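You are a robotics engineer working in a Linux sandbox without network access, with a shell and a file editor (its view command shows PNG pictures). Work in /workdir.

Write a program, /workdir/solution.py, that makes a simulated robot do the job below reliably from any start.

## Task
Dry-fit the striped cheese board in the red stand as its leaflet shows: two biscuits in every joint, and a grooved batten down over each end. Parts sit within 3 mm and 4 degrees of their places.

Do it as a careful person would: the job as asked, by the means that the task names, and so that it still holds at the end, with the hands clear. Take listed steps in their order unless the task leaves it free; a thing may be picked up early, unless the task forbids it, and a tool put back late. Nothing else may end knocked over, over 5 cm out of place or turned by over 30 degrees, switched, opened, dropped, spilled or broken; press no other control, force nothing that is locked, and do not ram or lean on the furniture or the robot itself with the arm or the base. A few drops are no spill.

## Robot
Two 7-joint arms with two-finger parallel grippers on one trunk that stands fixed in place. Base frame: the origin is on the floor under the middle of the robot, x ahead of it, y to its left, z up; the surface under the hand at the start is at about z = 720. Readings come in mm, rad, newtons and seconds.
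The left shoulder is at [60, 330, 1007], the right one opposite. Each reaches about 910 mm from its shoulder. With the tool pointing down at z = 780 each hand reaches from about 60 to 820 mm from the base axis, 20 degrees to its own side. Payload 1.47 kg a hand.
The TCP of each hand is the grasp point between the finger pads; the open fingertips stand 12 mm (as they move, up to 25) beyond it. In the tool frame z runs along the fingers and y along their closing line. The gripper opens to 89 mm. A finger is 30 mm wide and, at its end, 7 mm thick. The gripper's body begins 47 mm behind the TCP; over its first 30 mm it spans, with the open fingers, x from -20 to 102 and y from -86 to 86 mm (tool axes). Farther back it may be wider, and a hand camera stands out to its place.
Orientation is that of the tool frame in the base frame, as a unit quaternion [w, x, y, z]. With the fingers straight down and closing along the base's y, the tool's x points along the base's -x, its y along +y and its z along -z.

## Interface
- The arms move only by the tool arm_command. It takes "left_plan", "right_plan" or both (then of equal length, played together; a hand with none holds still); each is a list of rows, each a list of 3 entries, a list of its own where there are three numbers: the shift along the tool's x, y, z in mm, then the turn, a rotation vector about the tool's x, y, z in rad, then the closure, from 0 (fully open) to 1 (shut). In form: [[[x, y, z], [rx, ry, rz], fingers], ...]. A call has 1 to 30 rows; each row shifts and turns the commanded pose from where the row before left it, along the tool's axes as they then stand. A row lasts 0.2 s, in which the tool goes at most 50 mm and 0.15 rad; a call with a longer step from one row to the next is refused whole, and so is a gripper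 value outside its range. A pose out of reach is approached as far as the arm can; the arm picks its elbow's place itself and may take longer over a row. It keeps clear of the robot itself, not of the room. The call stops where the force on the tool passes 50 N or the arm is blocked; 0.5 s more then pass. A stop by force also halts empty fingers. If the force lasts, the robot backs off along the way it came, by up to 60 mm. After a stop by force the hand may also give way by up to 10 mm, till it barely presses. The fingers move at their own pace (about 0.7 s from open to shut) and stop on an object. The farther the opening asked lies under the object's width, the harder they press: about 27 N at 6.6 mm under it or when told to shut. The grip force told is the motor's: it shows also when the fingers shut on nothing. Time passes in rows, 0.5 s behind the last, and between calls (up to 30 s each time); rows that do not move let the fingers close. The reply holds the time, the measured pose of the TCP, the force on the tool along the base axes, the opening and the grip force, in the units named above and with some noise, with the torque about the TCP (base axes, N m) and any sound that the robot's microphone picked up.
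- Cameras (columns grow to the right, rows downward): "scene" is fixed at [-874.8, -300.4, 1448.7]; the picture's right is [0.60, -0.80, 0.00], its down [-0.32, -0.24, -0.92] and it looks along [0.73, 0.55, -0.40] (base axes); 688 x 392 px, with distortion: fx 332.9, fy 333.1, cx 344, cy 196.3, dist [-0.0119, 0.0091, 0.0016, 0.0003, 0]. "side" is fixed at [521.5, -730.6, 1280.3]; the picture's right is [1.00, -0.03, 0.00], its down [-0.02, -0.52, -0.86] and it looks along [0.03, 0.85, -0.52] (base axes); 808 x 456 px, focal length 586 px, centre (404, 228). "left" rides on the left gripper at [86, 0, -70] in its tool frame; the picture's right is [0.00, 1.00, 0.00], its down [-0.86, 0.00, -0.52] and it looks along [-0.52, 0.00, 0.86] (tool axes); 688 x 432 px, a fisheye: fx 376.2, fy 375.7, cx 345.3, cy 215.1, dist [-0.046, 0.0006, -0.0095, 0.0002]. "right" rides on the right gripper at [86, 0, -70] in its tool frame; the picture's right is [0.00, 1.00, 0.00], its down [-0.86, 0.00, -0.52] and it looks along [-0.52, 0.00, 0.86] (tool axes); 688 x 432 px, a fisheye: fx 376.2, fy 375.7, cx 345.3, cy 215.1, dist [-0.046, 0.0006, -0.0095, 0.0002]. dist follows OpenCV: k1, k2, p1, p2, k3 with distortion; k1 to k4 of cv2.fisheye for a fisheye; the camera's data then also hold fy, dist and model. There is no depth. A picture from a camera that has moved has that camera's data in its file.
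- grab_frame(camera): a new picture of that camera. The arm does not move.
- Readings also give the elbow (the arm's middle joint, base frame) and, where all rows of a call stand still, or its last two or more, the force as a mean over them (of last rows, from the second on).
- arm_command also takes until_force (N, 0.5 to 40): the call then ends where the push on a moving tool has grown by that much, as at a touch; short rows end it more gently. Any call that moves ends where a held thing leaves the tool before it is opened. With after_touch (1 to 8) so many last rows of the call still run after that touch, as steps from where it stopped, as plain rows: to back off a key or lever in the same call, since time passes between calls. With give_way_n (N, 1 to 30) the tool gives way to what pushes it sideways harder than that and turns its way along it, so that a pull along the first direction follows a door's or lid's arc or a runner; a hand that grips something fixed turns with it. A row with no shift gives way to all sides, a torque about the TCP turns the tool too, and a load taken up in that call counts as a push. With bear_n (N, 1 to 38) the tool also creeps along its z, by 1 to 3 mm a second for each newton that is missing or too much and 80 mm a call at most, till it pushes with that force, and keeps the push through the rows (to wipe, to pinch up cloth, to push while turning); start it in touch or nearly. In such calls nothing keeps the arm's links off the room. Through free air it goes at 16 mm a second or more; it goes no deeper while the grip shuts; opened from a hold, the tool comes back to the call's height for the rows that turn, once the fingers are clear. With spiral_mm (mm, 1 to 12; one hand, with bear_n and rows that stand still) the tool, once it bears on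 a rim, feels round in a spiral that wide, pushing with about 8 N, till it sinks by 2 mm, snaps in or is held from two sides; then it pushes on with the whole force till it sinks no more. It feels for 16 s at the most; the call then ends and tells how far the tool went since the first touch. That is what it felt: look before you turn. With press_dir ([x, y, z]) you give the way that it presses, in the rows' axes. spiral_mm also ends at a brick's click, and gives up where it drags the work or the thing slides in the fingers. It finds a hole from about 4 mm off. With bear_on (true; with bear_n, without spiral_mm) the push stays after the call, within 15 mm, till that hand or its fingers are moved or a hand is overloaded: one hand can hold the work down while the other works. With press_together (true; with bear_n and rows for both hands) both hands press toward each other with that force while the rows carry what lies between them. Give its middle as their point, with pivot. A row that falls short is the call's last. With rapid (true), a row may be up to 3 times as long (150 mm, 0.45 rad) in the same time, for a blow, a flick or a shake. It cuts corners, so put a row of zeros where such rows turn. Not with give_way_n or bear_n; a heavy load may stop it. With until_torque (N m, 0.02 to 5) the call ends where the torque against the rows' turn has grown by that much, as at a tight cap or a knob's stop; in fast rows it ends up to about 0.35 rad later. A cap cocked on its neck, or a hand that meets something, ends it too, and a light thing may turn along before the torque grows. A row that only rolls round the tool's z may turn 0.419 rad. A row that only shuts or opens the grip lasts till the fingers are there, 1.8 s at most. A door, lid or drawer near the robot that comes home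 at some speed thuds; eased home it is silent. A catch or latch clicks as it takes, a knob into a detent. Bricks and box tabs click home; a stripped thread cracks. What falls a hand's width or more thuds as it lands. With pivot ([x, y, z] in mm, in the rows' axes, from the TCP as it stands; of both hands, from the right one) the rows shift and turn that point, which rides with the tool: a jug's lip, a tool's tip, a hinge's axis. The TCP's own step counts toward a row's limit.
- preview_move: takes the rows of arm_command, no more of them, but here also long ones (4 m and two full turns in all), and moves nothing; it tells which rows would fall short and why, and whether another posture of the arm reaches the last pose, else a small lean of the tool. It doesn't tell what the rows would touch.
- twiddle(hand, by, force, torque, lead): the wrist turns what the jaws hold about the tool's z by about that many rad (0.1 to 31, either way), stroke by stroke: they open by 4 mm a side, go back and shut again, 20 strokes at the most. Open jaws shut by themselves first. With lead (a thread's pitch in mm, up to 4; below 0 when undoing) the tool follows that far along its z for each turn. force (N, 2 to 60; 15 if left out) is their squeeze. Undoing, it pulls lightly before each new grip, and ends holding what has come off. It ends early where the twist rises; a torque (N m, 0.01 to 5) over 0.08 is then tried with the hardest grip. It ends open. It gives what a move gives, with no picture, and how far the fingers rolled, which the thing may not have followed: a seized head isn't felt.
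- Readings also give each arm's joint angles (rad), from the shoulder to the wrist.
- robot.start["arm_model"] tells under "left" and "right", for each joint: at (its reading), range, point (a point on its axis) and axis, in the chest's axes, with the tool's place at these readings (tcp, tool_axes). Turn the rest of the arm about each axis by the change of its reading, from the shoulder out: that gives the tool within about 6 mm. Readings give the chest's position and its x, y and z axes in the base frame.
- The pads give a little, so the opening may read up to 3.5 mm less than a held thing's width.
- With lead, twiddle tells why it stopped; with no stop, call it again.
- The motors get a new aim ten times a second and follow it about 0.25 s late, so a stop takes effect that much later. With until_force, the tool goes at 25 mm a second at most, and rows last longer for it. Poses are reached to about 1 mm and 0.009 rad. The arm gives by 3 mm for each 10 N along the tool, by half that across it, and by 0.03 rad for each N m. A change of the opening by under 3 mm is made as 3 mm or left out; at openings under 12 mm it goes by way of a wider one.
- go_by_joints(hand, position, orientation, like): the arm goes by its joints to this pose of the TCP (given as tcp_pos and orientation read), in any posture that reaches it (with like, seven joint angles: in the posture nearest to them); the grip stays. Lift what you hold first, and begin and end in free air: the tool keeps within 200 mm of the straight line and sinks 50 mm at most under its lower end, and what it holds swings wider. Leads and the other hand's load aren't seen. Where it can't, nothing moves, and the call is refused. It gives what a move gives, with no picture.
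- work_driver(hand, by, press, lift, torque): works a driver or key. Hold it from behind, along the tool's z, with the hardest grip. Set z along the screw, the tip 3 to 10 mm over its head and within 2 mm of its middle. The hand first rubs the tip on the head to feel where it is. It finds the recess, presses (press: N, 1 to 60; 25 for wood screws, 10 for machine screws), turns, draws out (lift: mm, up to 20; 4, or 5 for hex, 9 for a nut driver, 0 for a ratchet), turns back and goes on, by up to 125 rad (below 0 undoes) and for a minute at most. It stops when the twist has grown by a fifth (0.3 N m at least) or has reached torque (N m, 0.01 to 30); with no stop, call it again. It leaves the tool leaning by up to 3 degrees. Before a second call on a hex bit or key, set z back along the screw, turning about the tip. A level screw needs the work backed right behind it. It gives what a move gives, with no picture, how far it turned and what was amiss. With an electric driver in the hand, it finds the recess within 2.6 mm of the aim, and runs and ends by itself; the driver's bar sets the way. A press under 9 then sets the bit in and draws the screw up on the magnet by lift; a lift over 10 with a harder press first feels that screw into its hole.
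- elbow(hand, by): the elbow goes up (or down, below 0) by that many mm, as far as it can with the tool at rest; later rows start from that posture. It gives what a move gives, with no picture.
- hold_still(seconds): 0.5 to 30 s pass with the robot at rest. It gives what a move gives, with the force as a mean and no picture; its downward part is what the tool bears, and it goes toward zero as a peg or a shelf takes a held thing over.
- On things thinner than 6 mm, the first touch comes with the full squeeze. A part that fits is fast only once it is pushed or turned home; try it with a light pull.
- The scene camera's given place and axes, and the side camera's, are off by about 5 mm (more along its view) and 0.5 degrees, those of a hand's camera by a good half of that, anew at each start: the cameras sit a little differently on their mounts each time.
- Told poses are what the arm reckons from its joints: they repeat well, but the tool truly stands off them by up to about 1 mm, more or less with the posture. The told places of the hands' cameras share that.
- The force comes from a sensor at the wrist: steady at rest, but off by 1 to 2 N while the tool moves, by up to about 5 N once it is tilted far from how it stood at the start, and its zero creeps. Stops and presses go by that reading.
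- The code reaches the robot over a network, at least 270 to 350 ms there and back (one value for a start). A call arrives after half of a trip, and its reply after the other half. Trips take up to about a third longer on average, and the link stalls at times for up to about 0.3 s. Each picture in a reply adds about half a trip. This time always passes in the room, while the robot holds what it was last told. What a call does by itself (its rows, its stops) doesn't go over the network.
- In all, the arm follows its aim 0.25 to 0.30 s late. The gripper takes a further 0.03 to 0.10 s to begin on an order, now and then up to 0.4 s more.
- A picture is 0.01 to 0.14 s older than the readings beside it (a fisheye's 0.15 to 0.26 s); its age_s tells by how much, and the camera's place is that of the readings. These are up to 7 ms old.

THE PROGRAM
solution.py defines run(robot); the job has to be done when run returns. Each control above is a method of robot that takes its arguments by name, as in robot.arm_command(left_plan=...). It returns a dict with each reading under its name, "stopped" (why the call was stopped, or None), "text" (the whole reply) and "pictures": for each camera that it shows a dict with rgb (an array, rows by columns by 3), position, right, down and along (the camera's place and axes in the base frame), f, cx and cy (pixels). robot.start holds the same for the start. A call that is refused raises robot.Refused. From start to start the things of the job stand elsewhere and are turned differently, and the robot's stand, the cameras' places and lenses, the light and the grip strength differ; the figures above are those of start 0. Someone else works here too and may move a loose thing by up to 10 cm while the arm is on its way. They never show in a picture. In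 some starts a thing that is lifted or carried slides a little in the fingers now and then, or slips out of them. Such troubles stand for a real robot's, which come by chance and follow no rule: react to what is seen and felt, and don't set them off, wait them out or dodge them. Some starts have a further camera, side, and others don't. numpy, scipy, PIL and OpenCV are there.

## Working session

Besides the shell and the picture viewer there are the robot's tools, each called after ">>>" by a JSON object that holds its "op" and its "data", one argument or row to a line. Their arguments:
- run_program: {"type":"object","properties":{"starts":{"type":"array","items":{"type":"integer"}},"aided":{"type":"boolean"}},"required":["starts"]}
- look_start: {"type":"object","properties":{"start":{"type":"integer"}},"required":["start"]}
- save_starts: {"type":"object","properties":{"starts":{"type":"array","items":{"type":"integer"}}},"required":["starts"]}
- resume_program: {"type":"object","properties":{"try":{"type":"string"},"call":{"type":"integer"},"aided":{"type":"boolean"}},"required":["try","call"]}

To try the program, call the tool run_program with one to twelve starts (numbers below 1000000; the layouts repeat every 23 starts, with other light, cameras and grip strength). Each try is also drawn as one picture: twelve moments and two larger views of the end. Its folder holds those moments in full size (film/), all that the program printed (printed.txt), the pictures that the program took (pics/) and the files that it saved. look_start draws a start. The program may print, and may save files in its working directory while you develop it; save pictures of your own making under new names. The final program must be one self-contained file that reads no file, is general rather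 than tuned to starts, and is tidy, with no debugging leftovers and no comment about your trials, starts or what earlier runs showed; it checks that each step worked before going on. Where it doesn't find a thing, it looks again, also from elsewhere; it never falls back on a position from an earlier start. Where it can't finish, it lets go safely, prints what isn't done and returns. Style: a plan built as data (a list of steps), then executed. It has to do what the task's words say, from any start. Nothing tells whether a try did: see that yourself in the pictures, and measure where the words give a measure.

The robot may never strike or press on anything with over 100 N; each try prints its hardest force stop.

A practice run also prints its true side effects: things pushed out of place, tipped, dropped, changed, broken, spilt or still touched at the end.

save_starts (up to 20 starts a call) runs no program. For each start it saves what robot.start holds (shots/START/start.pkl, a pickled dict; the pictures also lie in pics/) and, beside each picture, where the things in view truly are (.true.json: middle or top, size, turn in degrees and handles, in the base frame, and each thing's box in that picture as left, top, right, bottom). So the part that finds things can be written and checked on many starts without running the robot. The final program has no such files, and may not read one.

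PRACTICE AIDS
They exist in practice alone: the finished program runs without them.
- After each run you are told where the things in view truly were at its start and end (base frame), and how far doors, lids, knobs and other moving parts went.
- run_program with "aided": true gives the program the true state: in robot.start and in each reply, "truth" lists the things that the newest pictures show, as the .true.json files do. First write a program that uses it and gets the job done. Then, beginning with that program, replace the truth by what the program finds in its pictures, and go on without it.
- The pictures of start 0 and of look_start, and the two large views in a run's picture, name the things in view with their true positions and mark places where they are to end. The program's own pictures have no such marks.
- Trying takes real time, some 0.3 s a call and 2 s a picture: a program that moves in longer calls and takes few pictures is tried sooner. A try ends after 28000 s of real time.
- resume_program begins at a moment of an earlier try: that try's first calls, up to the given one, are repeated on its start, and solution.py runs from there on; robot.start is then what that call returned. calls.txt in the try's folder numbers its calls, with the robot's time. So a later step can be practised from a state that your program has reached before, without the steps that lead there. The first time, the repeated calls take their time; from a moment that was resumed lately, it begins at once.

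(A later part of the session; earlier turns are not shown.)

>>> {"op": "run_program", "data": {
  "starts": [73,74,75,76,77,78,79,80,88,89,95,92]
}}

```text
start 73: the program ran to its end; ended at 608 s after 314 calls; force stops 0; side effects: none; picture: runs/035_start73/film.png
truly, at the start (base frame, mm): tongued walnut stave middle [576.0, 293.0, 737.0], turned 123.0 degrees; tongued maple stave middle [741.0, 461.0, 737.0], turned 11.0 degrees; tongued cherry stave middle [770.0, 293.0, 737.0], turned -24.0 degrees; tongued maple stave middle [572.0, 70.0, 737.0], turned -64.0 degrees; tongued walnut stave middle [685.0, 407.0, 737.0], turned 0.0 degrees; oval beech biscuit middle [549.0, -96.0, 737.0], turned -90.0 degrees; oval beech biscuit middle [593.0, -96.0, 737.0], turned -90.0 degrees; oval beech biscuit middle [637.0, -96.0, 737.0], turned -90.0 degrees; oval beech biscuit middle [681.0, -96.0, 737.0], turned -90.0 degrees; oval beech biscuit middle [549.0, -184.0, 737.0], turned -90.0 degrees; oval beech biscuit middle [593.0, -184.0, 737.0], turned -90.0 degrees; oval beech biscuit middle [637.0, -184.0, 737.0], turned -90.0 degrees; oval beech biscuit middle [681.0, -184.0, 737.0], turned -90.0 degrees; grooved oak batten middle [730.0, -210.0, 811.0], turned -90.0 degrees; grooved oak batten middle [800.0, -210.0, 811.0], turned -90.0 degrees; brown mailer left inner wall middle [625.0, -504.0, 721.0], turned to 0.0 degrees (shut 90.0, open 0.0)
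truly, at the end (base frame, mm): tongued walnut stave middle [725.0, 99.0, 745.0], turned 90.0 degrees; tongued maple stave middle [725.0, 99.0, 779.0], turned -90.0 degrees; tongued cherry stave middle [725.0, 99.0, 813.0], turned -90.0 degrees; tongued maple stave middle [726.0, 99.0, 847.0], turned -90.0 degrees; tongued walnut stave middle [726.0, 99.0, 881.0], turned -90.0 degrees; grooved oak batten middle [725.0, -4.0, 813.0], turned -90.0 degrees; grooved oak batten middle [726.0, 204.0, 813.0], turned 89.0 degrees; brown mailer left inner wall middle [625.0, -504.0, 721.0], turned to 0.0 degrees (shut 90.0, open 0.0); brown mailer left wall top middle [625.0, -530.0, 721.0], turned to -0.0 degrees (shut 90.0, open 0.0); brown mailer left front ear middle [551.0, -563.0, 721.0], turned to -0.0 degrees (shut 90.0, open 0.0); brown mailer left outer wall middle [625.0, -557.0, 721.0], turned to -0.0 degrees (shut 90.0, open 0.0); brown mailer left back ear middle [699.0, -563.0, 721.0], turned to 0.0 degrees (shut 90.0, open 0.0); brown mailer front wall middle [550.0, -670.0, 721.0], turned to 0.0 degrees (shut 90.0, open 0.0); brown mailer middle [625.0, -670.0, 721.0], turned -90.0 degrees; brown mailer left lid wing middle [776.0, -576.0, 721.0], turned to 0.0 degrees (shut 90.0, open 0.0); brown mailer back wall middle [701.0, -670.0, 721.0], turned to -0.0 degrees (shut 90.0, open 0.0)
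truly, parts that move: brown mailer left inner wall turns from 90 (shut) to 0 (open) degrees: 0 at the start, 0 to 0 on the way, 0 at the end; brown mailer left wall top turns from 90 (shut) to 0 (open) degrees: -0 at the start, -0 to -0 on the way, -0 at the end; brown mailer left front ear turns from 90 (shut) to 0 (open) degrees: -0 at the start, -0 to -0 on the way, -0 at the end; brown mailer left outer wall turns from 90 (shut) to 0 (open) degrees: -0 at the start, -0 to -0 on the way, -0 at the end; brown mailer left back ear turns from 90 (shut) to 0 (open) degrees: 0 at the start, 0 to 0 on the way, 0 at the end; brown mailer front wall turns from 90 (shut) to 0 (open) degrees: 0 at the start, 0 to 0 on the way, 0 at the end; brown mailer left lid wing turns from 90 (shut) to 0 (open) degrees: 0 at the start, 0 to 0 on the way, 0 at the end; brown mailer back wall turns from 90 (shut) to 0 (open) degrees: -0 at the start, -0 to -0 on the way, -0 at the end
The board is dry-fitted.
calls 314 t 608.1

start 74: the program ran to its end; ended at 1430 s after 683 calls; force stops 0; side effects: cheese batten1 on the floor; picture: runs/035_start74/film.png
truly, at the start (base frame, mm): 
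truly, at the end (base frame, mm): tongued walnut stave middle [725.0, 51.0, 745.0], turned -90.0 degrees; tongued maple stave middle [725.0, 52.0, 847.0], turned -90.0 degrees; tongued cherry stave middle [725.0, 51.0, 813.0], turned 90.0 degrees; tongued maple stave middle [726.0, 51.0, 779.0], turned -90.0 degrees; tongued walnut stave middle [725.0, 52.0, 881.0], turned -90.0 degrees; oval beech biscuit middle [726.0, 100.0, 761.0], turned 90.0 degrees; grooved oak batten middle [725.0, -52.0, 813.0], turned -90.0 degrees; grooved oak batten middle [583.0, -226.0, 9.0], turned 64.0 degrees; brown mailer left inner wall middle [625.0, -554.0, 721.0], turned to 0.0 degrees (shut 90.0, open 0.0); brown mailer left wall top middle [625.0, -580.0, 721.0], turned to -0.0 degrees (shut 90.0, open 0.0); brown mailer left front ear middle [551.0, -613.0, 721.0], turned to -0.0 degrees (shut 90.0, open 0.0); brown mailer left outer wall middle [625.0, -607.0, 721.0], turned to -0.0 degrees (shut 90.0, open 0.0); brown mailer left back ear middle [699.0, -613.0, 721.0], turned to 0.0 degrees (shut 90.0, open 0.0); brown mailer left lid wing middle [776.0, -626.0, 721.0], turned to 0.0 degrees (shut 90.0, open 0.0); brown mailer front wall middle [550.0, -720.0, 721.0], turned to 0.0 degrees (shut 90.0, open 0.0); brown mailer middle [625.0, -720.0, 721.0], turned -90.0 degrees
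truly, parts that move: brown mailer left lid wing turns from 90 (shut) to 0 (open) degrees: 0 at the start, 0 to 0 on the way, 0 at the end; brown mailer left inner wall turns from 90 (shut) to 0 (open) degrees: 0 at the start, 0 to 0 on the way, 0 at the end; brown mailer left wall top turns from 90 (shut) to 0 (open) degrees: -0 at the start, -0 to -0 on the way, -0 at the end; brown mailer left front ear turns from 90 (shut) to 0 (open) degrees: -0 at the start, -0 to -0 on the way, -0 at the end; brown mailer left outer wall turns from 90 (shut) to 0 (open) degrees: -0 at the start, -0 to -0 on the way, -0 at the end; brown mailer left back ear turns from 90 (shut) to 0 (open) degrees: 0 at the start, 0 to 0 on the way, 0 at the end; brown mailer front wall turns from 90 (shut) to 0 (open) degrees: 0 at the start, 0 to 0 on the way, 0 at the end
fit left biscuit of joint 4: the biscuit has left the left hand
fit left biscuit of joint 4: the fallen biscuit is not to be seen clearly
fit stave 5, the plain walnut stave: the plain walnut stave has left the left hand
fit left batten: the batten has left the right hand
fit left batten: the fallen batten is not to be seen clearly
fit left batten: the fallen batten is not to be seen clearly
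fit left batten: the fallen batten is not to be seen clearly
fit left batten: no batten is to be seen
fit left batten: the fallen batten is not to be seen clearly
fit left batten: the fallen batten is not to be seen clearly
fit left batten: the fallen batten is not to be seen clearly
fit left batten: the fallen batten is not to be seen clearly
fit left batten: the fallen batten is not to be seen clearly
fit left batten: the fallen batten is not to be seen clearly
fit left batten: the fallen batten is not to be seen clearly
Not done: fit left batten; look the battens over; take the hands away
calls 683 t 1429.7

start 75: the program ran to its end; ended at 630 s after 319 calls; force stops 0; side effects: none; picture: runs/035_start75/film.png
truly, at the start (base frame, mm): tongued walnut stave middle [706.0, 269.0, 737.0], turned -3.0 degrees; tongued maple stave middle [603.0, 357.0, 737.0], turned -3.0 degrees; tongued cherry stave middle [807.0, 41.0, 737.0], turned 102.0 degrees; tongued maple stave middle [632.0, 137.0, 737.0], turned 71.0 degrees; tongued walnut stave middle [685.0, 313.0, 737.0], turned 3.0 degrees; oval beech biscuit middle [549.0, -196.0, 737.0], turned -90.0 degrees; oval beech biscuit middle [593.0, -196.0, 737.0], turned -90.0 degrees; oval beech biscuit middle [637.0, -196.0, 737.0], turned -90.0 degrees; oval beech biscuit middle [681.0, -196.0, 737.0], turned -90.0 degrees; oval beech biscuit middle [549.0, -284.0, 737.0], turned -90.0 degrees; oval beech biscuit middle [593.0, -284.0, 737.0], turned -90.0 degrees; oval beech biscuit middle [637.0, -284.0, 737.0], turned -90.0 degrees; oval beech biscuit middle [681.0, -284.0, 737.0], turned -90.0 degrees; grooved oak batten middle [730.0, -310.0, 811.0], turned -90.0 degrees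; grooved oak batten middle [800.0, -310.0, 811.0], turned -90.0 degrees
truly, at the end (base frame, mm): tongued walnut stave middle [725.0, 1.0, 745.0], turned -90.0 degrees; tongued maple stave middle [725.0, 1.0, 847.0], turned -90.0 degrees; tongued cherry stave middle [725.0, 1.0, 813.0], turned 90.0 degrees; tongued maple stave middle [725.0, 1.0, 779.0], turned 90.0 degrees; tongued walnut stave middle [725.0, 1.0, 881.0], turned -90.0 degrees; grooved oak batten middle [725.0, -102.0, 813.0], turned -90.0 degrees; grooved oak batten middle [725.0, 104.0, 813.0], turned 90.0 degrees; brown mailer left inner wall middle [625.0, -604.0, 721.0], turned to 0.0 degrees (shut 90.0, open 0.0); brown mailer left wall top middle [625.0, -630.0, 721.0], turned to -0.0 degrees (shut 90.0, open 0.0); brown mailer left outer wall middle [625.0, -657.0, 721.0], turned to -0.0 degrees (shut 90.0, open 0.0); brown mailer left front ear middle [551.0, -663.0, 721.0], turned to -0.0 degrees (shut 90.0, open 0.0); brown mailer left back ear middle [699.0, -663.0, 721.0], turned to 0.0 degrees (shut 90.0, open 0.0); brown mailer left lid wing middle [776.0, -676.0, 721.0], turned to 0.0 degrees (shut 90.0, open 0.0); brown mailer front wall middle [550.0, -770.0, 721.0], turned to 0.0 degrees (shut 90.0, open 0.0); brown mailer middle [625.0, -770.0, 721.0], turned -90.0 degrees; mailer leaflet middle [982.0, -460.0, 853.0], turned -90.0 degrees
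truly, parts that move: brown mailer left inner wall turns from 90 (shut) to 0 (open) degrees: 0 at the start, 0 to 0 on the way, 0 at the end; brown mailer left wall top turns from 90 (shut) to 0 (open) degrees: -0 at the start, -0 to -0 on the way, -0 at the end; brown mailer left outer wall turns from 90 (shut) to 0 (open) degrees: -0 at the start, -0 to -0 on the way, -0 at the end; brown mailer left front ear turns from 90 (shut) to 0 (open) degrees: -0 at the start, -0 to -0 on the way, -0 at the end; brown mailer left back ear turns from 90 (shut) to 0 (open) degrees: 0 at the start, 0 to 0 on the way, 0 at the end; brown mailer left lid wing turns from 90 (shut) to 0 (open) degrees: 0 at the start, 0 to 0 on the way, 0 at the end; brown mailer front wall turns from 90 (shut) to 0 (open) degrees: 0 at the start, 0 to 0 on the way, 0 at the end
The board is dry-fitted.
calls 319 t 629.5

start 76: the program ran to its end; ended at 620 s after 326 calls; force stops 0; side effects: none; picture: runs/035_start76/film.png
truly, at the start (base frame, mm): tongued walnut stave middle [822.0, 215.0, 737.0], turned 90.0 degrees; tongued maple stave middle [611.0, 363.0, 737.0], turned -5.0 degrees; tongued cherry stave middle [583.0, 74.0, 737.0], turned 75.0 degrees; tongued maple stave middle [645.0, 291.0, 737.0], turned -163.0 degrees; tongued walnut stave middle [724.0, 446.0, 737.0], turned 0.0 degrees; oval beech biscuit middle [549.0, -96.0, 737.0], turned -90.0 degrees; oval beech biscuit middle [593.0, -96.0, 737.0], turned -90.0 degrees; oval beech biscuit middle [637.0, -96.0, 737.0], turned -90.0 degrees; oval beech biscuit middle [681.0, -96.0, 737.0], turned -90.0 degrees; oval beech biscuit middle [549.0, -184.0, 737.0], turned -90.0 degrees; oval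 beech biscuit middle [593.0, -184.0, 737.0], turned -90.0 degrees; oval beech biscuit middle [637.0, -184.0, 737.0], turned -90.0 degrees; oval beech biscuit middle [681.0, -184.0, 737.0], turned -90.0 degrees; grooved oak batten middle [730.0, -210.0, 811.0], turned -90.0 degrees; grooved oak batten middle [800.0, -210.0, 811.0], turned -90.0 degrees; brown mailer left inner wall middle [625.0, -504.0, 721.0], turned to 0.0 degrees (shut 90.0, open 0.0)
truly, at the end (base frame, mm): tongued walnut stave middle [725.0, 99.0, 745.0], turned 90.0 degrees; tongued maple stave middle [725.0, 99.0, 847.0], turned -90.0 degrees; tongued cherry stave middle [725.0, 99.0, 813.0], turned 90.0 degrees; tongued maple stave middle [725.0, 99.0, 779.0], turned 90.0 degrees; tongued walnut stave middle [725.0, 99.0, 881.0], turned -90.0 degrees; oval beech biscuit middle [725.0, 52.0, 863.0], turned -90.0 degrees; oval beech biscuit middle [725.0, 51.0, 829.0], turned -90.0 degrees; oval beech biscuit middle [725.0, 51.0, 795.0], turned -90.0 degrees; oval beech biscuit middle [725.0, 51.0, 761.0], turned -90.0 degrees; oval beech biscuit middle [725.0, 147.0, 863.0], turned -90.0 degrees; oval beech biscuit middle [725.0, 148.0, 829.0], turned -90.0 degrees; oval beech biscuit middle [725.0, 147.0, 795.0], turned -90.0 degrees; oval beech biscuit middle [725.0, 147.0, 761.0], turned -90.0 degrees; grooved oak batten middle [725.0, -4.0, 813.0], turned -90.0 degrees; grooved oak batten middle [725.0, 203.0, 813.0], turned 90.0 degrees; brown mailer left inner wall middle [625.0, -504.0, 721.0], turned to 0.0 degrees (shut 90.0, open 0.0)
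truly, parts that move: brown mailer left inner wall turns from 90 (shut) to 0 (open) degrees: 0 at the start, 0 to 0 on the way, 0 at the end
fit left biscuit of joint 4: the biscuit has left the left hand
The board is dry-fitted.
calls 326 t 619.5

start 77: the program ran to its end; ended at 633 s after 318 calls; force stops 0; side effects: none; picture: runs/035_start77/film.png
truly, at the start (base frame, mm): tongued walnut stave middle [670.0, 268.0, 737.0], turned 3.0 degrees; tongued maple stave middle [590.0, 136.0, 737.0], turned 18.0 degrees; tongued cherry stave middle [584.0, -13.0, 737.0], turned -27.0 degrees; tongued maple stave middle [716.0, 211.0, 737.0], turned -7.0 degrees; tongued walnut stave middle [780.0, 353.0, 737.0], turned 1.0 degrees; oval beech biscuit middle [549.0, -196.0, 737.0], turned -90.0 degrees; oval beech biscuit middle [593.0, -196.0, 737.0], turned -90.0 degrees; oval beech biscuit middle [637.0, -196.0, 737.0], turned -90.0 degrees; oval beech biscuit middle [681.0, -196.0, 737.0], turned -90.0 degrees; oval beech biscuit middle [549.0, -284.0, 737.0], turned -90.0 degrees; oval beech biscuit middle [593.0, -284.0, 737.0], turned -90.0 degrees; oval beech biscuit middle [637.0, -284.0, 737.0], turned -90.0 degrees; oval beech biscuit middle [681.0, -284.0, 737.0], turned -90.0 degrees; grooved oak batten middle [730.0, -310.0, 811.0], turned -90.0 degrees; grooved oak batten middle [800.0, -310.0, 811.0], turned -90.0 degrees; cheese board leaflet middle [955.0, 62.0, 853.0], turned -85.0 degrees
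truly, at the end (base frame, mm): tongued walnut stave middle [725.0, 0.0, 745.0], turned -90.0 degrees; tongued maple stave middle [725.0, 0.0, 847.0], turned -90.0 degrees; tongued cherry stave middle [725.0, -1.0, 813.0], turned -90.0 degrees; tongued maple stave middle [725.0, -1.0, 779.0], turned -90.0 degrees; tongued walnut stave middle [725.0, -1.0, 881.0], turned -90.0 degrees; grooved oak batten middle [725.0, -104.0, 813.0], turned -90.0 degrees; grooved oak batten middle [725.0, 103.0, 813.0], turned 90.0 degrees; brown mailer left inner wall middle [625.0, -604.0, 721.0], turned to 0.0 degrees (shut 90.0, open 0.0); brown mailer left wall top middle [625.0, -630.0, 721.0], turned to -0.0 degrees (shut 90.0, open 0.0); brown mailer left outer wall middle [625.0, -657.0, 721.0], turned to -0.0 degrees (shut 90.0, open 0.0); brown mailer left front ear middle [551.0, -663.0, 721.0], turned to -0.0 degrees (shut 90.0, open 0.0); brown mailer left back ear middle [699.0, -663.0, 721.0], turned to 0.0 degrees (shut 90.0, open 0.0); brown mailer left lid wing middle [776.0, -676.0, 721.0], turned to 0.0 degrees (shut 90.0, open 0.0); brown mailer front wall middle [550.0, -770.0, 721.0], turned to 0.0 degrees (shut 90.0, open 0.0); brown mailer middle [625.0, -770.0, 721.0], turned -90.0 degrees; mailer leaflet middle [982.0, -460.0, 853.0], turned -90.0 degrees
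truly, parts that move: brown mailer left inner wall turns from 90 (shut) to 0 (open) degrees: 0 at the start, 0 to 0 on the way, 0 at the end; brown mailer left wall top turns from 90 (shut) to 0 (open) degrees: -0 at the start, -0 to -0 on the way, -0 at the end; brown mailer left outer wall turns from 90 (shut) to 0 (open) degrees: -0 at the start, -0 to -0 on the way, -0 at the end; brown mailer left front ear turns from 90 (shut) to 0 (open) degrees: -0 at the start, -0 to -0 on the way, -0 at the end; brown mailer left back ear turns from 90 (shut) to 0 (open) degrees: 0 at the start, 0 to 0 on the way, 0 at the end; brown mailer left lid wing turns from 90 (shut) to 0 (open) degrees: 0 at the start, 0 to 0 on the way, 0 at the end; brown mailer front wall turns from 90 (shut) to 0 (open) degrees: 0 at the start, 0 to 0 on the way, 0 at the end
The board is dry-fitted.
calls 318 t 632.6

start 78: the program ran to its end; ended at 867 s after 432 calls; force stops 0; side effects: none; picture: runs/035_start78/film.png
truly, at the start (base frame, mm): tongued walnut stave middle [695.0, 393.0, 737.0], turned 2.0 degrees; tongued maple stave middle [733.0, 355.0, 737.0], turned 1.0 degrees; tongued cherry stave middle [542.0, 202.0, 737.0], turned 100.0 degrees; tongued maple stave middle [588.0, -39.0, 737.0], turned 40.0 degrees; tongued walnut stave middle [693.0, 255.0, 737.0], turned -9.0 degrees; oval beech biscuit middle [549.0, -196.0, 737.0], turned -90.0 degrees; oval beech biscuit middle [593.0, -196.0, 737.0], turned -90.0 degrees; oval beech biscuit middle [637.0, -196.0, 737.0], turned -90.0 degrees; oval beech biscuit middle [681.0, -196.0, 737.0], turned -90.0 degrees; oval beech biscuit middle [549.0, -284.0, 737.0], turned -90.0 degrees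; oval beech biscuit middle [593.0, -284.0, 737.0], turned -90.0 degrees; oval beech biscuit middle [637.0, -284.0, 737.0], turned -90.0 degrees; oval beech biscuit middle [681.0, -284.0, 737.0], turned -90.0 degrees; grooved oak batten middle [730.0, -310.0, 811.0], turned -90.0 degrees; grooved oak batten middle [800.0, -310.0, 811.0], turned -90.0 degrees
truly, at the end (base frame, mm): tongued walnut stave middle [725.0, -1.0, 745.0], turned -90.0 degrees; tongued maple stave middle [725.0, 0.0, 779.0], turned -90.0 degrees; tongued cherry stave middle [725.0, 0.0, 813.0], turned 90.0 degrees; tongued maple stave middle [725.0, 0.0, 847.0], turned 90.0 degrees; tongued walnut stave middle [725.0, -2.0, 881.0], turned -90.0 degrees; grooved oak batten middle [725.0, -104.0, 813.0], turned -90.0 degrees; grooved oak batten middle [725.0, 103.0, 813.0], turned 89.0 degrees; brown mailer left inner wall middle [625.0, -604.0, 721.0], turned to 0.0 degrees (shut 90.0, open 0.0); brown mailer left wall top middle [625.0, -630.0, 721.0], turned to -0.0 degrees (shut 90.0, open 0.0); brown mailer left outer wall middle [625.0, -657.0, 721.0], turned to -0.0 degrees (shut 90.0, open 0.0); brown mailer left front ear middle [551.0, -663.0, 721.0], turned to -0.0 degrees (shut 90.0, open 0.0); brown mailer left back ear middle [699.0, -663.0, 721.0], turned to 0.0 degrees (shut 90.0, open 0.0); brown mailer left lid wing middle [776.0, -676.0, 721.0], turned to 0.0 degrees (shut 90.0, open 0.0); brown mailer front wall middle [550.0, -770.0, 721.0], turned to 0.0 degrees (shut 90.0, open 0.0); brown mailer middle [625.0, -770.0, 721.0], turned -90.0 degrees; mailer leaflet middle [982.0, -460.0, 853.0], turned -90.0 degrees
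truly, parts that move: brown mailer left inner wall turns from 90 (shut) to 0 (open) degrees: 0 at the start, 0 to 0 on the way, 0 at the end; brown mailer left outer wall turns from 90 (shut) to 0 (open) degrees: -0 at the start, -0 to -0 on the way, -0 at the end; brown mailer left wall top turns from 90 (shut) to 0 (open) degrees: -0 at the start, -0 to -0 on the way, -0 at the end; brown mailer left front ear turns from 90 (shut) to 0 (open) degrees: -0 at the start, -0 to -0 on the way, -0 at the end; brown mailer left back ear turns from 90 (shut) to 0 (open) degrees: 0 at the start, 0 to 0 on the way, 0 at the end; brown mailer left lid wing turns from 90 (shut) to 0 (open) degrees: 0 at the start, 0 to 0 on the way, 0 at the end; brown mailer front wall turns from 90 (shut) to 0 (open) degrees: 0 at the start, 0 to 0 on the way, 0 at the end
fit stave 3, the cherry stave: the cherry stave has left the left hand
fit left batten: the batten has left the right hand
fit left batten: the batten has left the right hand
The board is dry-fitted.
calls 432 t 866.8

start 79: the program ran to its end; ended at 620 s after 320 calls; force stops 0; side effects: none; picture: runs/035_start79/film.png
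truly, at the start (base frame, mm): 
truly, at the end (base frame, mm): tongued walnut stave middle [725.0, 0.0, 745.0], turned 90.0 degrees; tongued maple stave middle [725.0, -1.0, 779.0], turned 90.0 degrees; tongued cherry stave middle [725.0, -1.0, 813.0], turned 90.0 degrees; tongued maple stave middle [724.0, -1.0, 847.0], turned 90.0 degrees; tongued walnut stave middle [724.0, -2.0, 881.0], turned -90.0 degrees; oval beech biscuit middle [724.0, 46.0, 863.0], turned -90.0 degrees; oval beech biscuit middle [724.0, 47.0, 829.0], turned -90.0 degrees; oval beech biscuit middle [725.0, -49.0, 795.0], turned -90.0 degrees; oval beech biscuit middle [725.0, -48.0, 761.0], turned 90.0 degrees; oval beech biscuit middle [725.0, -50.0, 863.0], turned -90.0 degrees; oval beech biscuit middle [725.0, -49.0, 829.0], turned -90.0 degrees; oval beech biscuit middle [725.0, 47.0, 795.0], turned -90.0 degrees; oval beech biscuit middle [725.0, 48.0, 761.0], turned 90.0 degrees; grooved oak batten middle [725.0, -105.0, 813.0], turned -90.0 degrees; grooved oak batten middle [724.0, 104.0, 813.0], turned 90.0 degrees; brown mailer left inner wall middle [625.0, -604.0, 721.0], turned to 0.0 degrees (shut 90.0, open 0.0)
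truly, parts that move: brown mailer left front ear turns from 90 (shut) to 0 (open) degrees: -0 at the start, -0 to -0 on the way, -0 at the end; brown mailer left inner wall turns from 90 (shut) to 0 (open) degrees: 0 at the start, 0 to 0 on the way, 0 at the end
The board is dry-fitted.
calls 320 t 620.2

start 80: the program ran to its end; ended at 614 s after 330 calls; force stops 0; side effects: none; picture: runs/035_start80/film.png
truly, at the start (base frame, mm): tongued walnut stave middle [540.0, -73.0, 737.0], turned -85.0 degrees; tongued maple stave middle [543.0, 174.0, 737.0], turned -79.0 degrees; tongued cherry stave middle [642.0, -73.0, 737.0], turned -103.0 degrees; tongued maple stave middle [711.0, 130.0, 737.0], turned -163.0 degrees; tongued walnut stave middle [687.0, 235.0, 737.0], turned 15.0 degrees; oval beech biscuit middle [549.0, -296.0, 737.0], turned -90.0 degrees; oval beech biscuit middle [593.0, -296.0, 737.0], turned -90.0 degrees; oval beech biscuit middle [637.0, -296.0, 737.0], turned -90.0 degrees; oval beech biscuit middle [681.0, -296.0, 737.0], turned -90.0 degrees; oval beech biscuit middle [549.0, -384.0, 737.0], turned -90.0 degrees; oval beech biscuit middle [593.0, -384.0, 737.0], turned -90.0 degrees; oval beech biscuit middle [637.0, -384.0, 737.0], turned -90.0 degrees; oval beech biscuit middle [681.0, -384.0, 737.0], turned -90.0 degrees; grooved oak batten middle [730.0, -410.0, 811.0], turned -90.0 degrees; grooved oak batten middle [800.0, -410.0, 811.0], turned -90.0 degrees
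truly, at the end (base frame, mm): tongued walnut stave middle [725.0, -100.0, 745.0], turned -90.0 degrees; tongued maple stave middle [725.0, -100.0, 847.0], turned -90.0 degrees; tongued cherry stave middle [725.0, -100.0, 813.0], turned -90.0 degrees; tongued maple stave middle [725.0, -100.0, 779.0], turned -90.0 degrees; tongued walnut stave middle [725.0, -100.0, 881.0], turned 90.0 degrees; grooved oak batten middle [725.0, -204.0, 813.0], turned -90.0 degrees; grooved oak batten middle [725.0, 4.0, 813.0], turned 90.0 degrees; brown mailer left inner wall middle [625.0, -704.0, 721.0], turned to 0.0 degrees (shut 90.0, open 0.0); brown mailer left wall top middle [625.0, -730.0, 721.0], turned to -0.0 degrees (shut 90.0, open 0.0); brown mailer left outer wall middle [625.0, -757.0, 721.0], turned to -0.0 degrees (shut 90.0, open 0.0); brown mailer left front ear middle [551.0, -763.0, 721.0], turned to -0.0 degrees (shut 90.0, open 0.0); brown mailer left back ear middle [699.0, -763.0, 721.0], turned to 0.0 degrees (shut 90.0, open 0.0)
truly, parts that move: brown mailer left inner wall turns from 90 (shut) to 0 (open) degrees: 0 at the start, 0 to 0 on the way, 0 at the end; brown mailer left wall top turns from 90 (shut) to 0 (open) degrees: -0 at the start, -0 to -0 on the way, -0 at the end; brown mailer left outer wall turns from 90 (shut) to 0 (open) degrees: -0 at the start, -0 to -0 on the way, -0 at the end; brown mailer left front ear turns from 90 (shut) to 0 (open) degrees: -0 at the start, -0 to -0 on the way, -0 at the end; brown mailer left back ear turns from 90 (shut) to 0 (open) degrees: 0 at the start, 0 to 0 on the way, 0 at the end
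The board is dry-fitted.
calls 330 t 614.1

start 88: the program ran to its end; ended at 775 s after 383 calls; force stops 0; side effects: none; picture: runs/035_start88/film.png
truly, at the start (base frame, mm): 
truly, at the end (base frame, mm): tongued walnut stave middle [775.0, 0.0, 745.0], turned -90.0 degrees; tongued maple stave middle [775.0, 0.0, 847.0], turned -90.0 degrees; tongued cherry stave middle [775.0, 0.0, 813.0], turned -90.0 degrees; tongued maple stave middle [774.0, 0.0, 779.0], turned 90.0 degrees; tongued walnut stave middle [775.0, 0.0, 881.0], turned -90.0 degrees; oval beech biscuit middle [775.0, 48.0, 863.0], turned -90.0 degrees; oval beech biscuit middle [774.0, 48.0, 795.0], turned -90.0 degrees; oval beech biscuit middle [775.0, 48.0, 761.0], turned -90.0 degrees; oval beech biscuit middle [775.0, -48.0, 761.0], turned 90.0 degrees; oval beech biscuit middle [775.0, -48.0, 863.0], turned -90.0 degrees; oval beech biscuit middle [775.0, 48.0, 829.0], turned -90.0 degrees; oval beech biscuit middle [775.0, -48.0, 829.0], turned -90.0 degrees; oval beech biscuit middle [775.0, -48.0, 795.0], turned 90.0 degrees; grooved oak batten middle [775.0, -103.0, 813.0], turned -90.0 degrees; grooved oak batten middle [774.0, 103.0, 813.0], turned 90.0 degrees; brown mailer left inner wall middle [675.0, -604.0, 721.0], turned to 0.0 degrees (shut 90.0, open 0.0)
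truly, parts that move: brown mailer left inner wall turns from 90 (shut) to 0 (open) degrees: 0 at the start, 0 to 0 on the way, 0 at the end
fit right biscuit of joint 1: the right hand has no clear way
The board is dry-fitted.
calls 383 t 774.5

start 89: the program ran to its end; ended at 755 s after 392 calls; force stops 0; side effects: none; picture: runs/035_start89/film.png
truly, at the start (base frame, mm): 
truly, at the end (base frame, mm): tongued walnut stave middle [725.0, 49.0, 745.0], turned 90.0 degrees; tongued maple stave middle [725.0, 49.0, 779.0], turned 90.0 degrees; tongued cherry stave middle [725.0, 49.0, 813.0], turned -90.0 degrees; tongued maple stave middle [725.0, 49.0, 847.0], turned -90.0 degrees; tongued walnut stave middle [725.0, 49.0, 881.0], turned -90.0 degrees; oval beech biscuit middle [725.0, 1.0, 795.0], turned -89.0 degrees; oval beech biscuit middle [725.0, 97.0, 761.0], turned 90.0 degrees; grooved oak batten middle [725.0, -54.0, 813.0], turned -90.0 degrees; grooved oak batten middle [724.0, 153.0, 813.0], turned 90.0 degrees; brown mailer left inner wall middle [625.0, -554.0, 721.0], turned to 0.0 degrees (shut 90.0, open 0.0); brown mailer left wall top middle [625.0, -580.0, 721.0], turned to -0.0 degrees (shut 90.0, open 0.0); brown mailer left outer wall middle [625.0, -607.0, 721.0], turned to -0.0 degrees (shut 90.0, open 0.0); brown mailer left front ear middle [551.0, -613.0, 721.0], turned to -0.0 degrees (shut 90.0, open 0.0); brown mailer left back ear middle [699.0, -613.0, 721.0], turned to 0.0 degrees (shut 90.0, open 0.0); brown mailer left lid wing middle [776.0, -626.0, 721.0], turned to 0.0 degrees (shut 90.0, open 0.0); brown mailer front wall middle [550.0, -720.0, 721.0], turned to 0.0 degrees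 (shut 90.0, open 0.0)
truly, parts that move: brown mailer left inner wall turns from 90 (shut) to 0 (open) degrees: 0 at the start, 0 to 0 on the way, 0 at the end; brown mailer left wall top turns from 90 (shut) to 0 (open) degrees: -0 at the start, -0 to -0 on the way, -0 at the end; brown mailer left outer wall turns from 90 (shut) to 0 (open) degrees: -0 at the start, -0 to -0 on the way, -0 at the end; brown mailer left front ear turns from 90 (shut) to 0 (open) degrees: -0 at the start, -0 to -0 on the way, -0 at the end; brown mailer left back ear turns from 90 (shut) to 0 (open) degrees: 0 at the start, 0 to 0 on the way, 0 at the end; brown mailer left lid wing turns from 90 (shut) to 0 (open) degrees: 0 at the start, 0 to 0 on the way, 0 at the end; brown mailer front wall turns from 90 (shut) to 0 (open) degrees: 0 at the start, 0 to 0 on the way, 0 at the end
fit left biscuit of joint 1: the biscuit has left the right hand
The board is dry-fitted.
calls 392 t 754.4

start 95: the program ran to its end; ended at 674 s after 366 calls; force stops 0; side effects: none; picture: runs/035_start95/film.png
truly, at the start (base frame, mm): 
truly, at the end (base frame, mm): tongued walnut stave middle [725.0, -100.0, 745.0], turned -90.0 degrees; tongued maple stave middle [725.0, -100.0, 779.0], turned 90.0 degrees; tongued cherry stave middle [725.0, -100.0, 813.0], turned -90.0 degrees; tongued maple stave middle [725.0, -100.0, 847.0], turned 90.0 degrees; tongued walnut stave middle [725.0, -100.0, 881.0], turned -90.0 degrees; grooved oak batten middle [725.0, -203.0, 813.0], turned -90.0 degrees; grooved oak batten middle [725.0, 3.0, 813.0], turned 90.0 degrees; brown mailer left inner wall middle [625.0, -704.0, 721.0], turned to 0.0 degrees (shut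 90.0, open 0.0); brown mailer left wall top middle [625.0, -730.0, 721.0], turned to -0.0 degrees (shut 90.0, open 0.0); brown mailer left outer wall middle [625.0, -757.0, 721.0], turned to -0.0 degrees (shut 90.0, open 0.0); brown mailer left front ear middle [551.0, -763.0, 721.0], turned to -0.0 degrees (shut 90.0, open 0.0); brown mailer left back ear middle [699.0, -763.0, 721.0], turned to 0.0 degrees (shut 90.0, open 0.0)
truly, parts that move: brown mailer left inner wall turns from 90 (shut) to 0 (open) degrees: 0 at the start, 0 to 0 on the way, 0 at the end; brown mailer left wall top turns from 90 (shut) to 0 (open) degrees: -0 at the start, -0 to -0 on the way, -0 at the end; brown mailer left outer wall turns from 90 (shut) to 0 (open) degrees: -0 at the start, -0 to -0 on the way, -0 at the end; brown mailer left front ear turns from 90 (shut) to 0 (open) degrees: -0 at the start, -0 to -0 on the way, -0 at the end; brown mailer left back ear turns from 90 (shut) to 0 (open) degrees: 0 at the start, 0 to 0 on the way, 0 at the end
The board is dry-fitted.
calls 366 t 673.6

start 92: the program ran to its end; ended at 662 s after 335 calls; force stops 0; side effects: none; picture: runs/035_start92/film.png
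truly, at the start (base frame, mm): 
truly, at the end (base frame, mm): tongued walnut stave middle [725.0, 50.0, 745.0], turned -90.0 degrees; tongued maple stave middle [725.0, 50.0, 847.0], turned 90.0 degrees; tongued cherry stave middle [725.0, 50.0, 813.0], turned -90.0 degrees; tongued maple stave middle [725.0, 50.0, 779.0], turned -90.0 degrees; tongued walnut stave middle [725.0, 50.0, 881.0], turned -90.0 degrees; oval beech biscuit middle [725.0, 98.0, 863.0], turned -90.0 degrees; oval beech biscuit middle [725.0, 3.0, 829.0], turned -90.0 degrees; oval beech biscuit middle [725.0, 3.0, 795.0], turned -90.0 degrees; oval beech biscuit middle [725.0, 3.0, 761.0], turned -90.0 degrees; oval beech biscuit middle [725.0, 2.0, 863.0], turned -90.0 degrees; oval beech biscuit middle [725.0, 99.0, 829.0], turned -90.0 degrees; oval beech biscuit middle [725.0, 98.0, 795.0], turned -90.0 degrees; oval beech biscuit middle [725.0, 99.0, 761.0], turned 90.0 degrees; grooved oak batten middle [725.0, -54.0, 813.0], turned -89.0 degrees; grooved oak batten middle [725.0, 154.0, 813.0], turned 90.0 degrees; brown mailer left inner wall middle [625.0, -554.0, 721.0], turned to 0.0 degrees (shut 90.0, open 0.0)
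truly, parts that move: brown mailer left inner wall turns from 90 (shut) to 0 (open) degrees: 0 at the start, 0 to 0 on the way, 0 at the end
fit stave 4, the maple stave: the maple stave is not where it was seen
The board is dry-fitted.
calls 335 t 661.6
```

```bash
cd /workdir; f=runs/035_start74/log.txt; n=$(grep -n "STEP left batten" $f | head -1 | cut -d: -f1); sed -n "$n,+40p" $f | sed -E 's/ +/ /g' | cut -c1-170 | awk '!/fit batten/ || !seen[$1]++' | head -28; echo; f=runs/035_start88/log.txt; n=$(grep -n "no clear way" $f | head -1 | cut -d: -f1); sed -n "$((n-8)),+12p" $f | sed -E 's/ +/ /g' | cut -c1-150; echo; grep -B3 -A1 "batten has left" runs/035_start78/log.txt | sed -E 's/ +/ /g' | cut -c1-170
```

```text
 358 703.3 STEP left batten
 358 703.3 ASIDE batten [ 800. -260. 811.]
 359 708.2 travel right [ 768.3 -259.2 958.4] az-3 pi0 le25 miss 0.9 q [ 0.5 0.6 -0.5 1.5 0.3 0.7 -0. ]
 360 708.2 fit batten pic 360 d[ 3.2 -4.3 -2.9] r[ 0. -0. 21.] q0.56 
 361 711.1 travel right [ 789.6 -259.5 933.1] az0 pi0 le25 miss 1.1 q [ 0.4 0.7 -0.5 1.4 0.4 0.7 -0.1]
 362 711.1 fit batten pic 362 d[ 1.5 -0.2 -0.5] r[-0. -2. -8.] q0.59 
 362 711.1 take batten [ 799.8 -260.1 811. ] yaw 90.0 right tilt 0
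 363 713.9 feel False [0.6 0.2 0.1] f [-0.1 0.7 0.9] w 38.4
 364 715.1 shut w 26.0 f [-0.1 0.7 0.7] err [0.6 0.2 0.3]
 366 722.5 ! arm_command {} stopped in row 25 (right hand): the held thing left the tool; the comm []
 366 722.5 MISHAP in play the batten has left the right hand
 366 722.5 RECOVER right [577.5 -4.9 935.9] az150 pi0 le25 w 0.0
 369 731.2 travel right [ 580.3 -350.5 1020.1] az0 pi0 le42 miss 0.7 q [-0.3 -0.2 0.3 2.5 0.4 0.2 -0.3]
 371 734.1 travel right [ 580.2 -120.4 1020.1] az0 pi0 le42 miss 0.6 q [-0.8 -0.3 1.2 2.3 -0.2 0.3 0.6]
 375 741.1 travel left [ 578.7 399.8 1019.8] az0 pi0 le42 miss 1.7 q [-1. -0.3 0.8 2.4 0.9 0.3 -0.9]
 377 744.0 travel left [ 578.9 169.7 1018.8] az0 pi0 le42 miss 2.0 q [-1. -0.6 1.3 2.3 0.9 0.4 -0.3]
 379 749.8 travel left [ 688.3 330. 1010.3] az0 pi0 le36 miss 2.4 q [-2. -0.4 1.9 2. 0.8 0.5 -0.6]
 381 753.1 travel left [518.4 60.2 978.6] az0 pi0 le30 miss 2.7 q [-1. -0.8 1.4 2.2 0.8 0.7 0.1]
 384 759.6 travel right [ 690.8 -249.9 1040. ] az0 pi0 le36 miss 1.0 q [-0.5 0.2 0.6 1.9 -0.4 0.5 0.4]
 386 762.4 travel right [ 520.3 -251. 979.5] az0 pi0 le30 miss 1.4 q [-0.3 -0.4 0.5 2.5 0.2 0.4 0.1]
 387 762.4 find batten [727.3 32.6 748.4] like 0.49
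 387 762.4 SURVEY stand [725.6 50.5 730. ] 90.1 [('batF', [727.0, 33.0, 748.0], 180)]
 387 762.4 STEP left batten
 389 780.7 travel left [665.5 88.6 826.9] az-41 pi0 le62 miss 1.8 q [-2.3 -0.6 2.5 2. 2.4 0.7 -2.4]
 393 789.1 posture left [-0.1 -0.3 -0.1 2.1 0. 0.9 -0.2] like [-0.1 -0.3 -0.1 2.1 0. 0.9 -0.2]
 394 792.8 travel left [660.5 26.1 834.2] az-41 pi30 le38 miss 0.8 q [ 0.3 0.6 0.1 1.8 -1.8 0.3 1.2]
 396 797.3 travel left [720.7 39.5 937.2] az-41 pi0 le18 miss 0.5 q [ 0. 0.8 0.5 1.2 -0.3 0.9 -0.2]
 397 797.3 MISHAP in travel the left hand has no clear way

 69 143.3 travel left [683.4 104.1 815.6] az-90 pi1 le52 miss 1.0 q [-0.6 1.1 1. 1.5 0.1 0.7 -1.7]
 70 143.3 fit stave pic 70 d[ 0.6 0.2 -0.2] r[-0. -1. -4.] q0.92 
 70 143.3 fit stave pic 70 d[ 0.6 0.2 -0.2] r[-0. -1. -4.] q0.92 
 70 143.3 fit biscuit pic 70 d[ 1. -1. 0.6] r[21. -9. -3.] q1.00 
 70 143.3 check [-1. 1. 0.]
 70 143.3 STEP right biscuit of joint 1
 72 153.0 travel right [ 725.6 -237.8 871.6] az90 pi-4 le40 miss 1.4 q [-0.1 0.8 -0. 1.3 0.8 1.2 -2. ]
 73 153.0 fit biscuit pic 73 d[2. 0.2 0.3] r[ 0. 0. -3.] q1.00 
 73 153.0 MISHAP in travel the right hand has no clear way
 73 153.0 RECOVER right [ 725.6 -237.8 871.6] az90 pi-4 le40 w 15.1
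 76 161.1 travel right [ 580.1 -349.8 1019.8] az0 pi0 le42 miss 0.5 q [-0.2 -0.2 0.2 2.5 0.3 0.2 -0.3]
 78 164.2 travel right [ 579.3 -119.8 1019.6] az0 pi0 le42 miss 1.0 q [-0.7 -0.2 1.1 2.3 -0.4 0.3 0.8]
 82 171.7 travel left [ 581.5 400.9 1019.1] az0 pi0 le42 miss 2.1 q [-0.7 -0.2 0.5 2.4 0.7 0.3 -0.7]

 302 552.5 feel False [-0.6 0.3 0.5] f [ 0. 0.3 -0.3] w 38.5
 303 553.9 shut w 25.9 f [ 0.1 0.5 -0.1] err [-0.6 0.4 0.5]
 305 559.0 ! arm_command {} stopped in row 13 (right hand): the held thing left the tool; the comm []
 305 559.0 MISHAP in play the batten has left the right hand
 305 559.0 RECOVER right [ 680.5 -152.2 970.3] az77 pi0 le25 w 0.0
--
 338 635.2 feel False [0.6 0.1 0.3] f [-0.2 0. -0.9] w 29.5
 339 636.8 shut w 18.0 f [-0.2 0. -0.7] err [ 0.5 0.1 -0.1]
 341 644.4 ! arm_command {} stopped in row 27 (right hand): the held thing left the tool; the comm []
 341 644.4 MISHAP in play the batten has left the right hand
 341 644.4 RECOVER right [582.2 -33.3 786.7] az90 pi-25 le39 w 0.0
```

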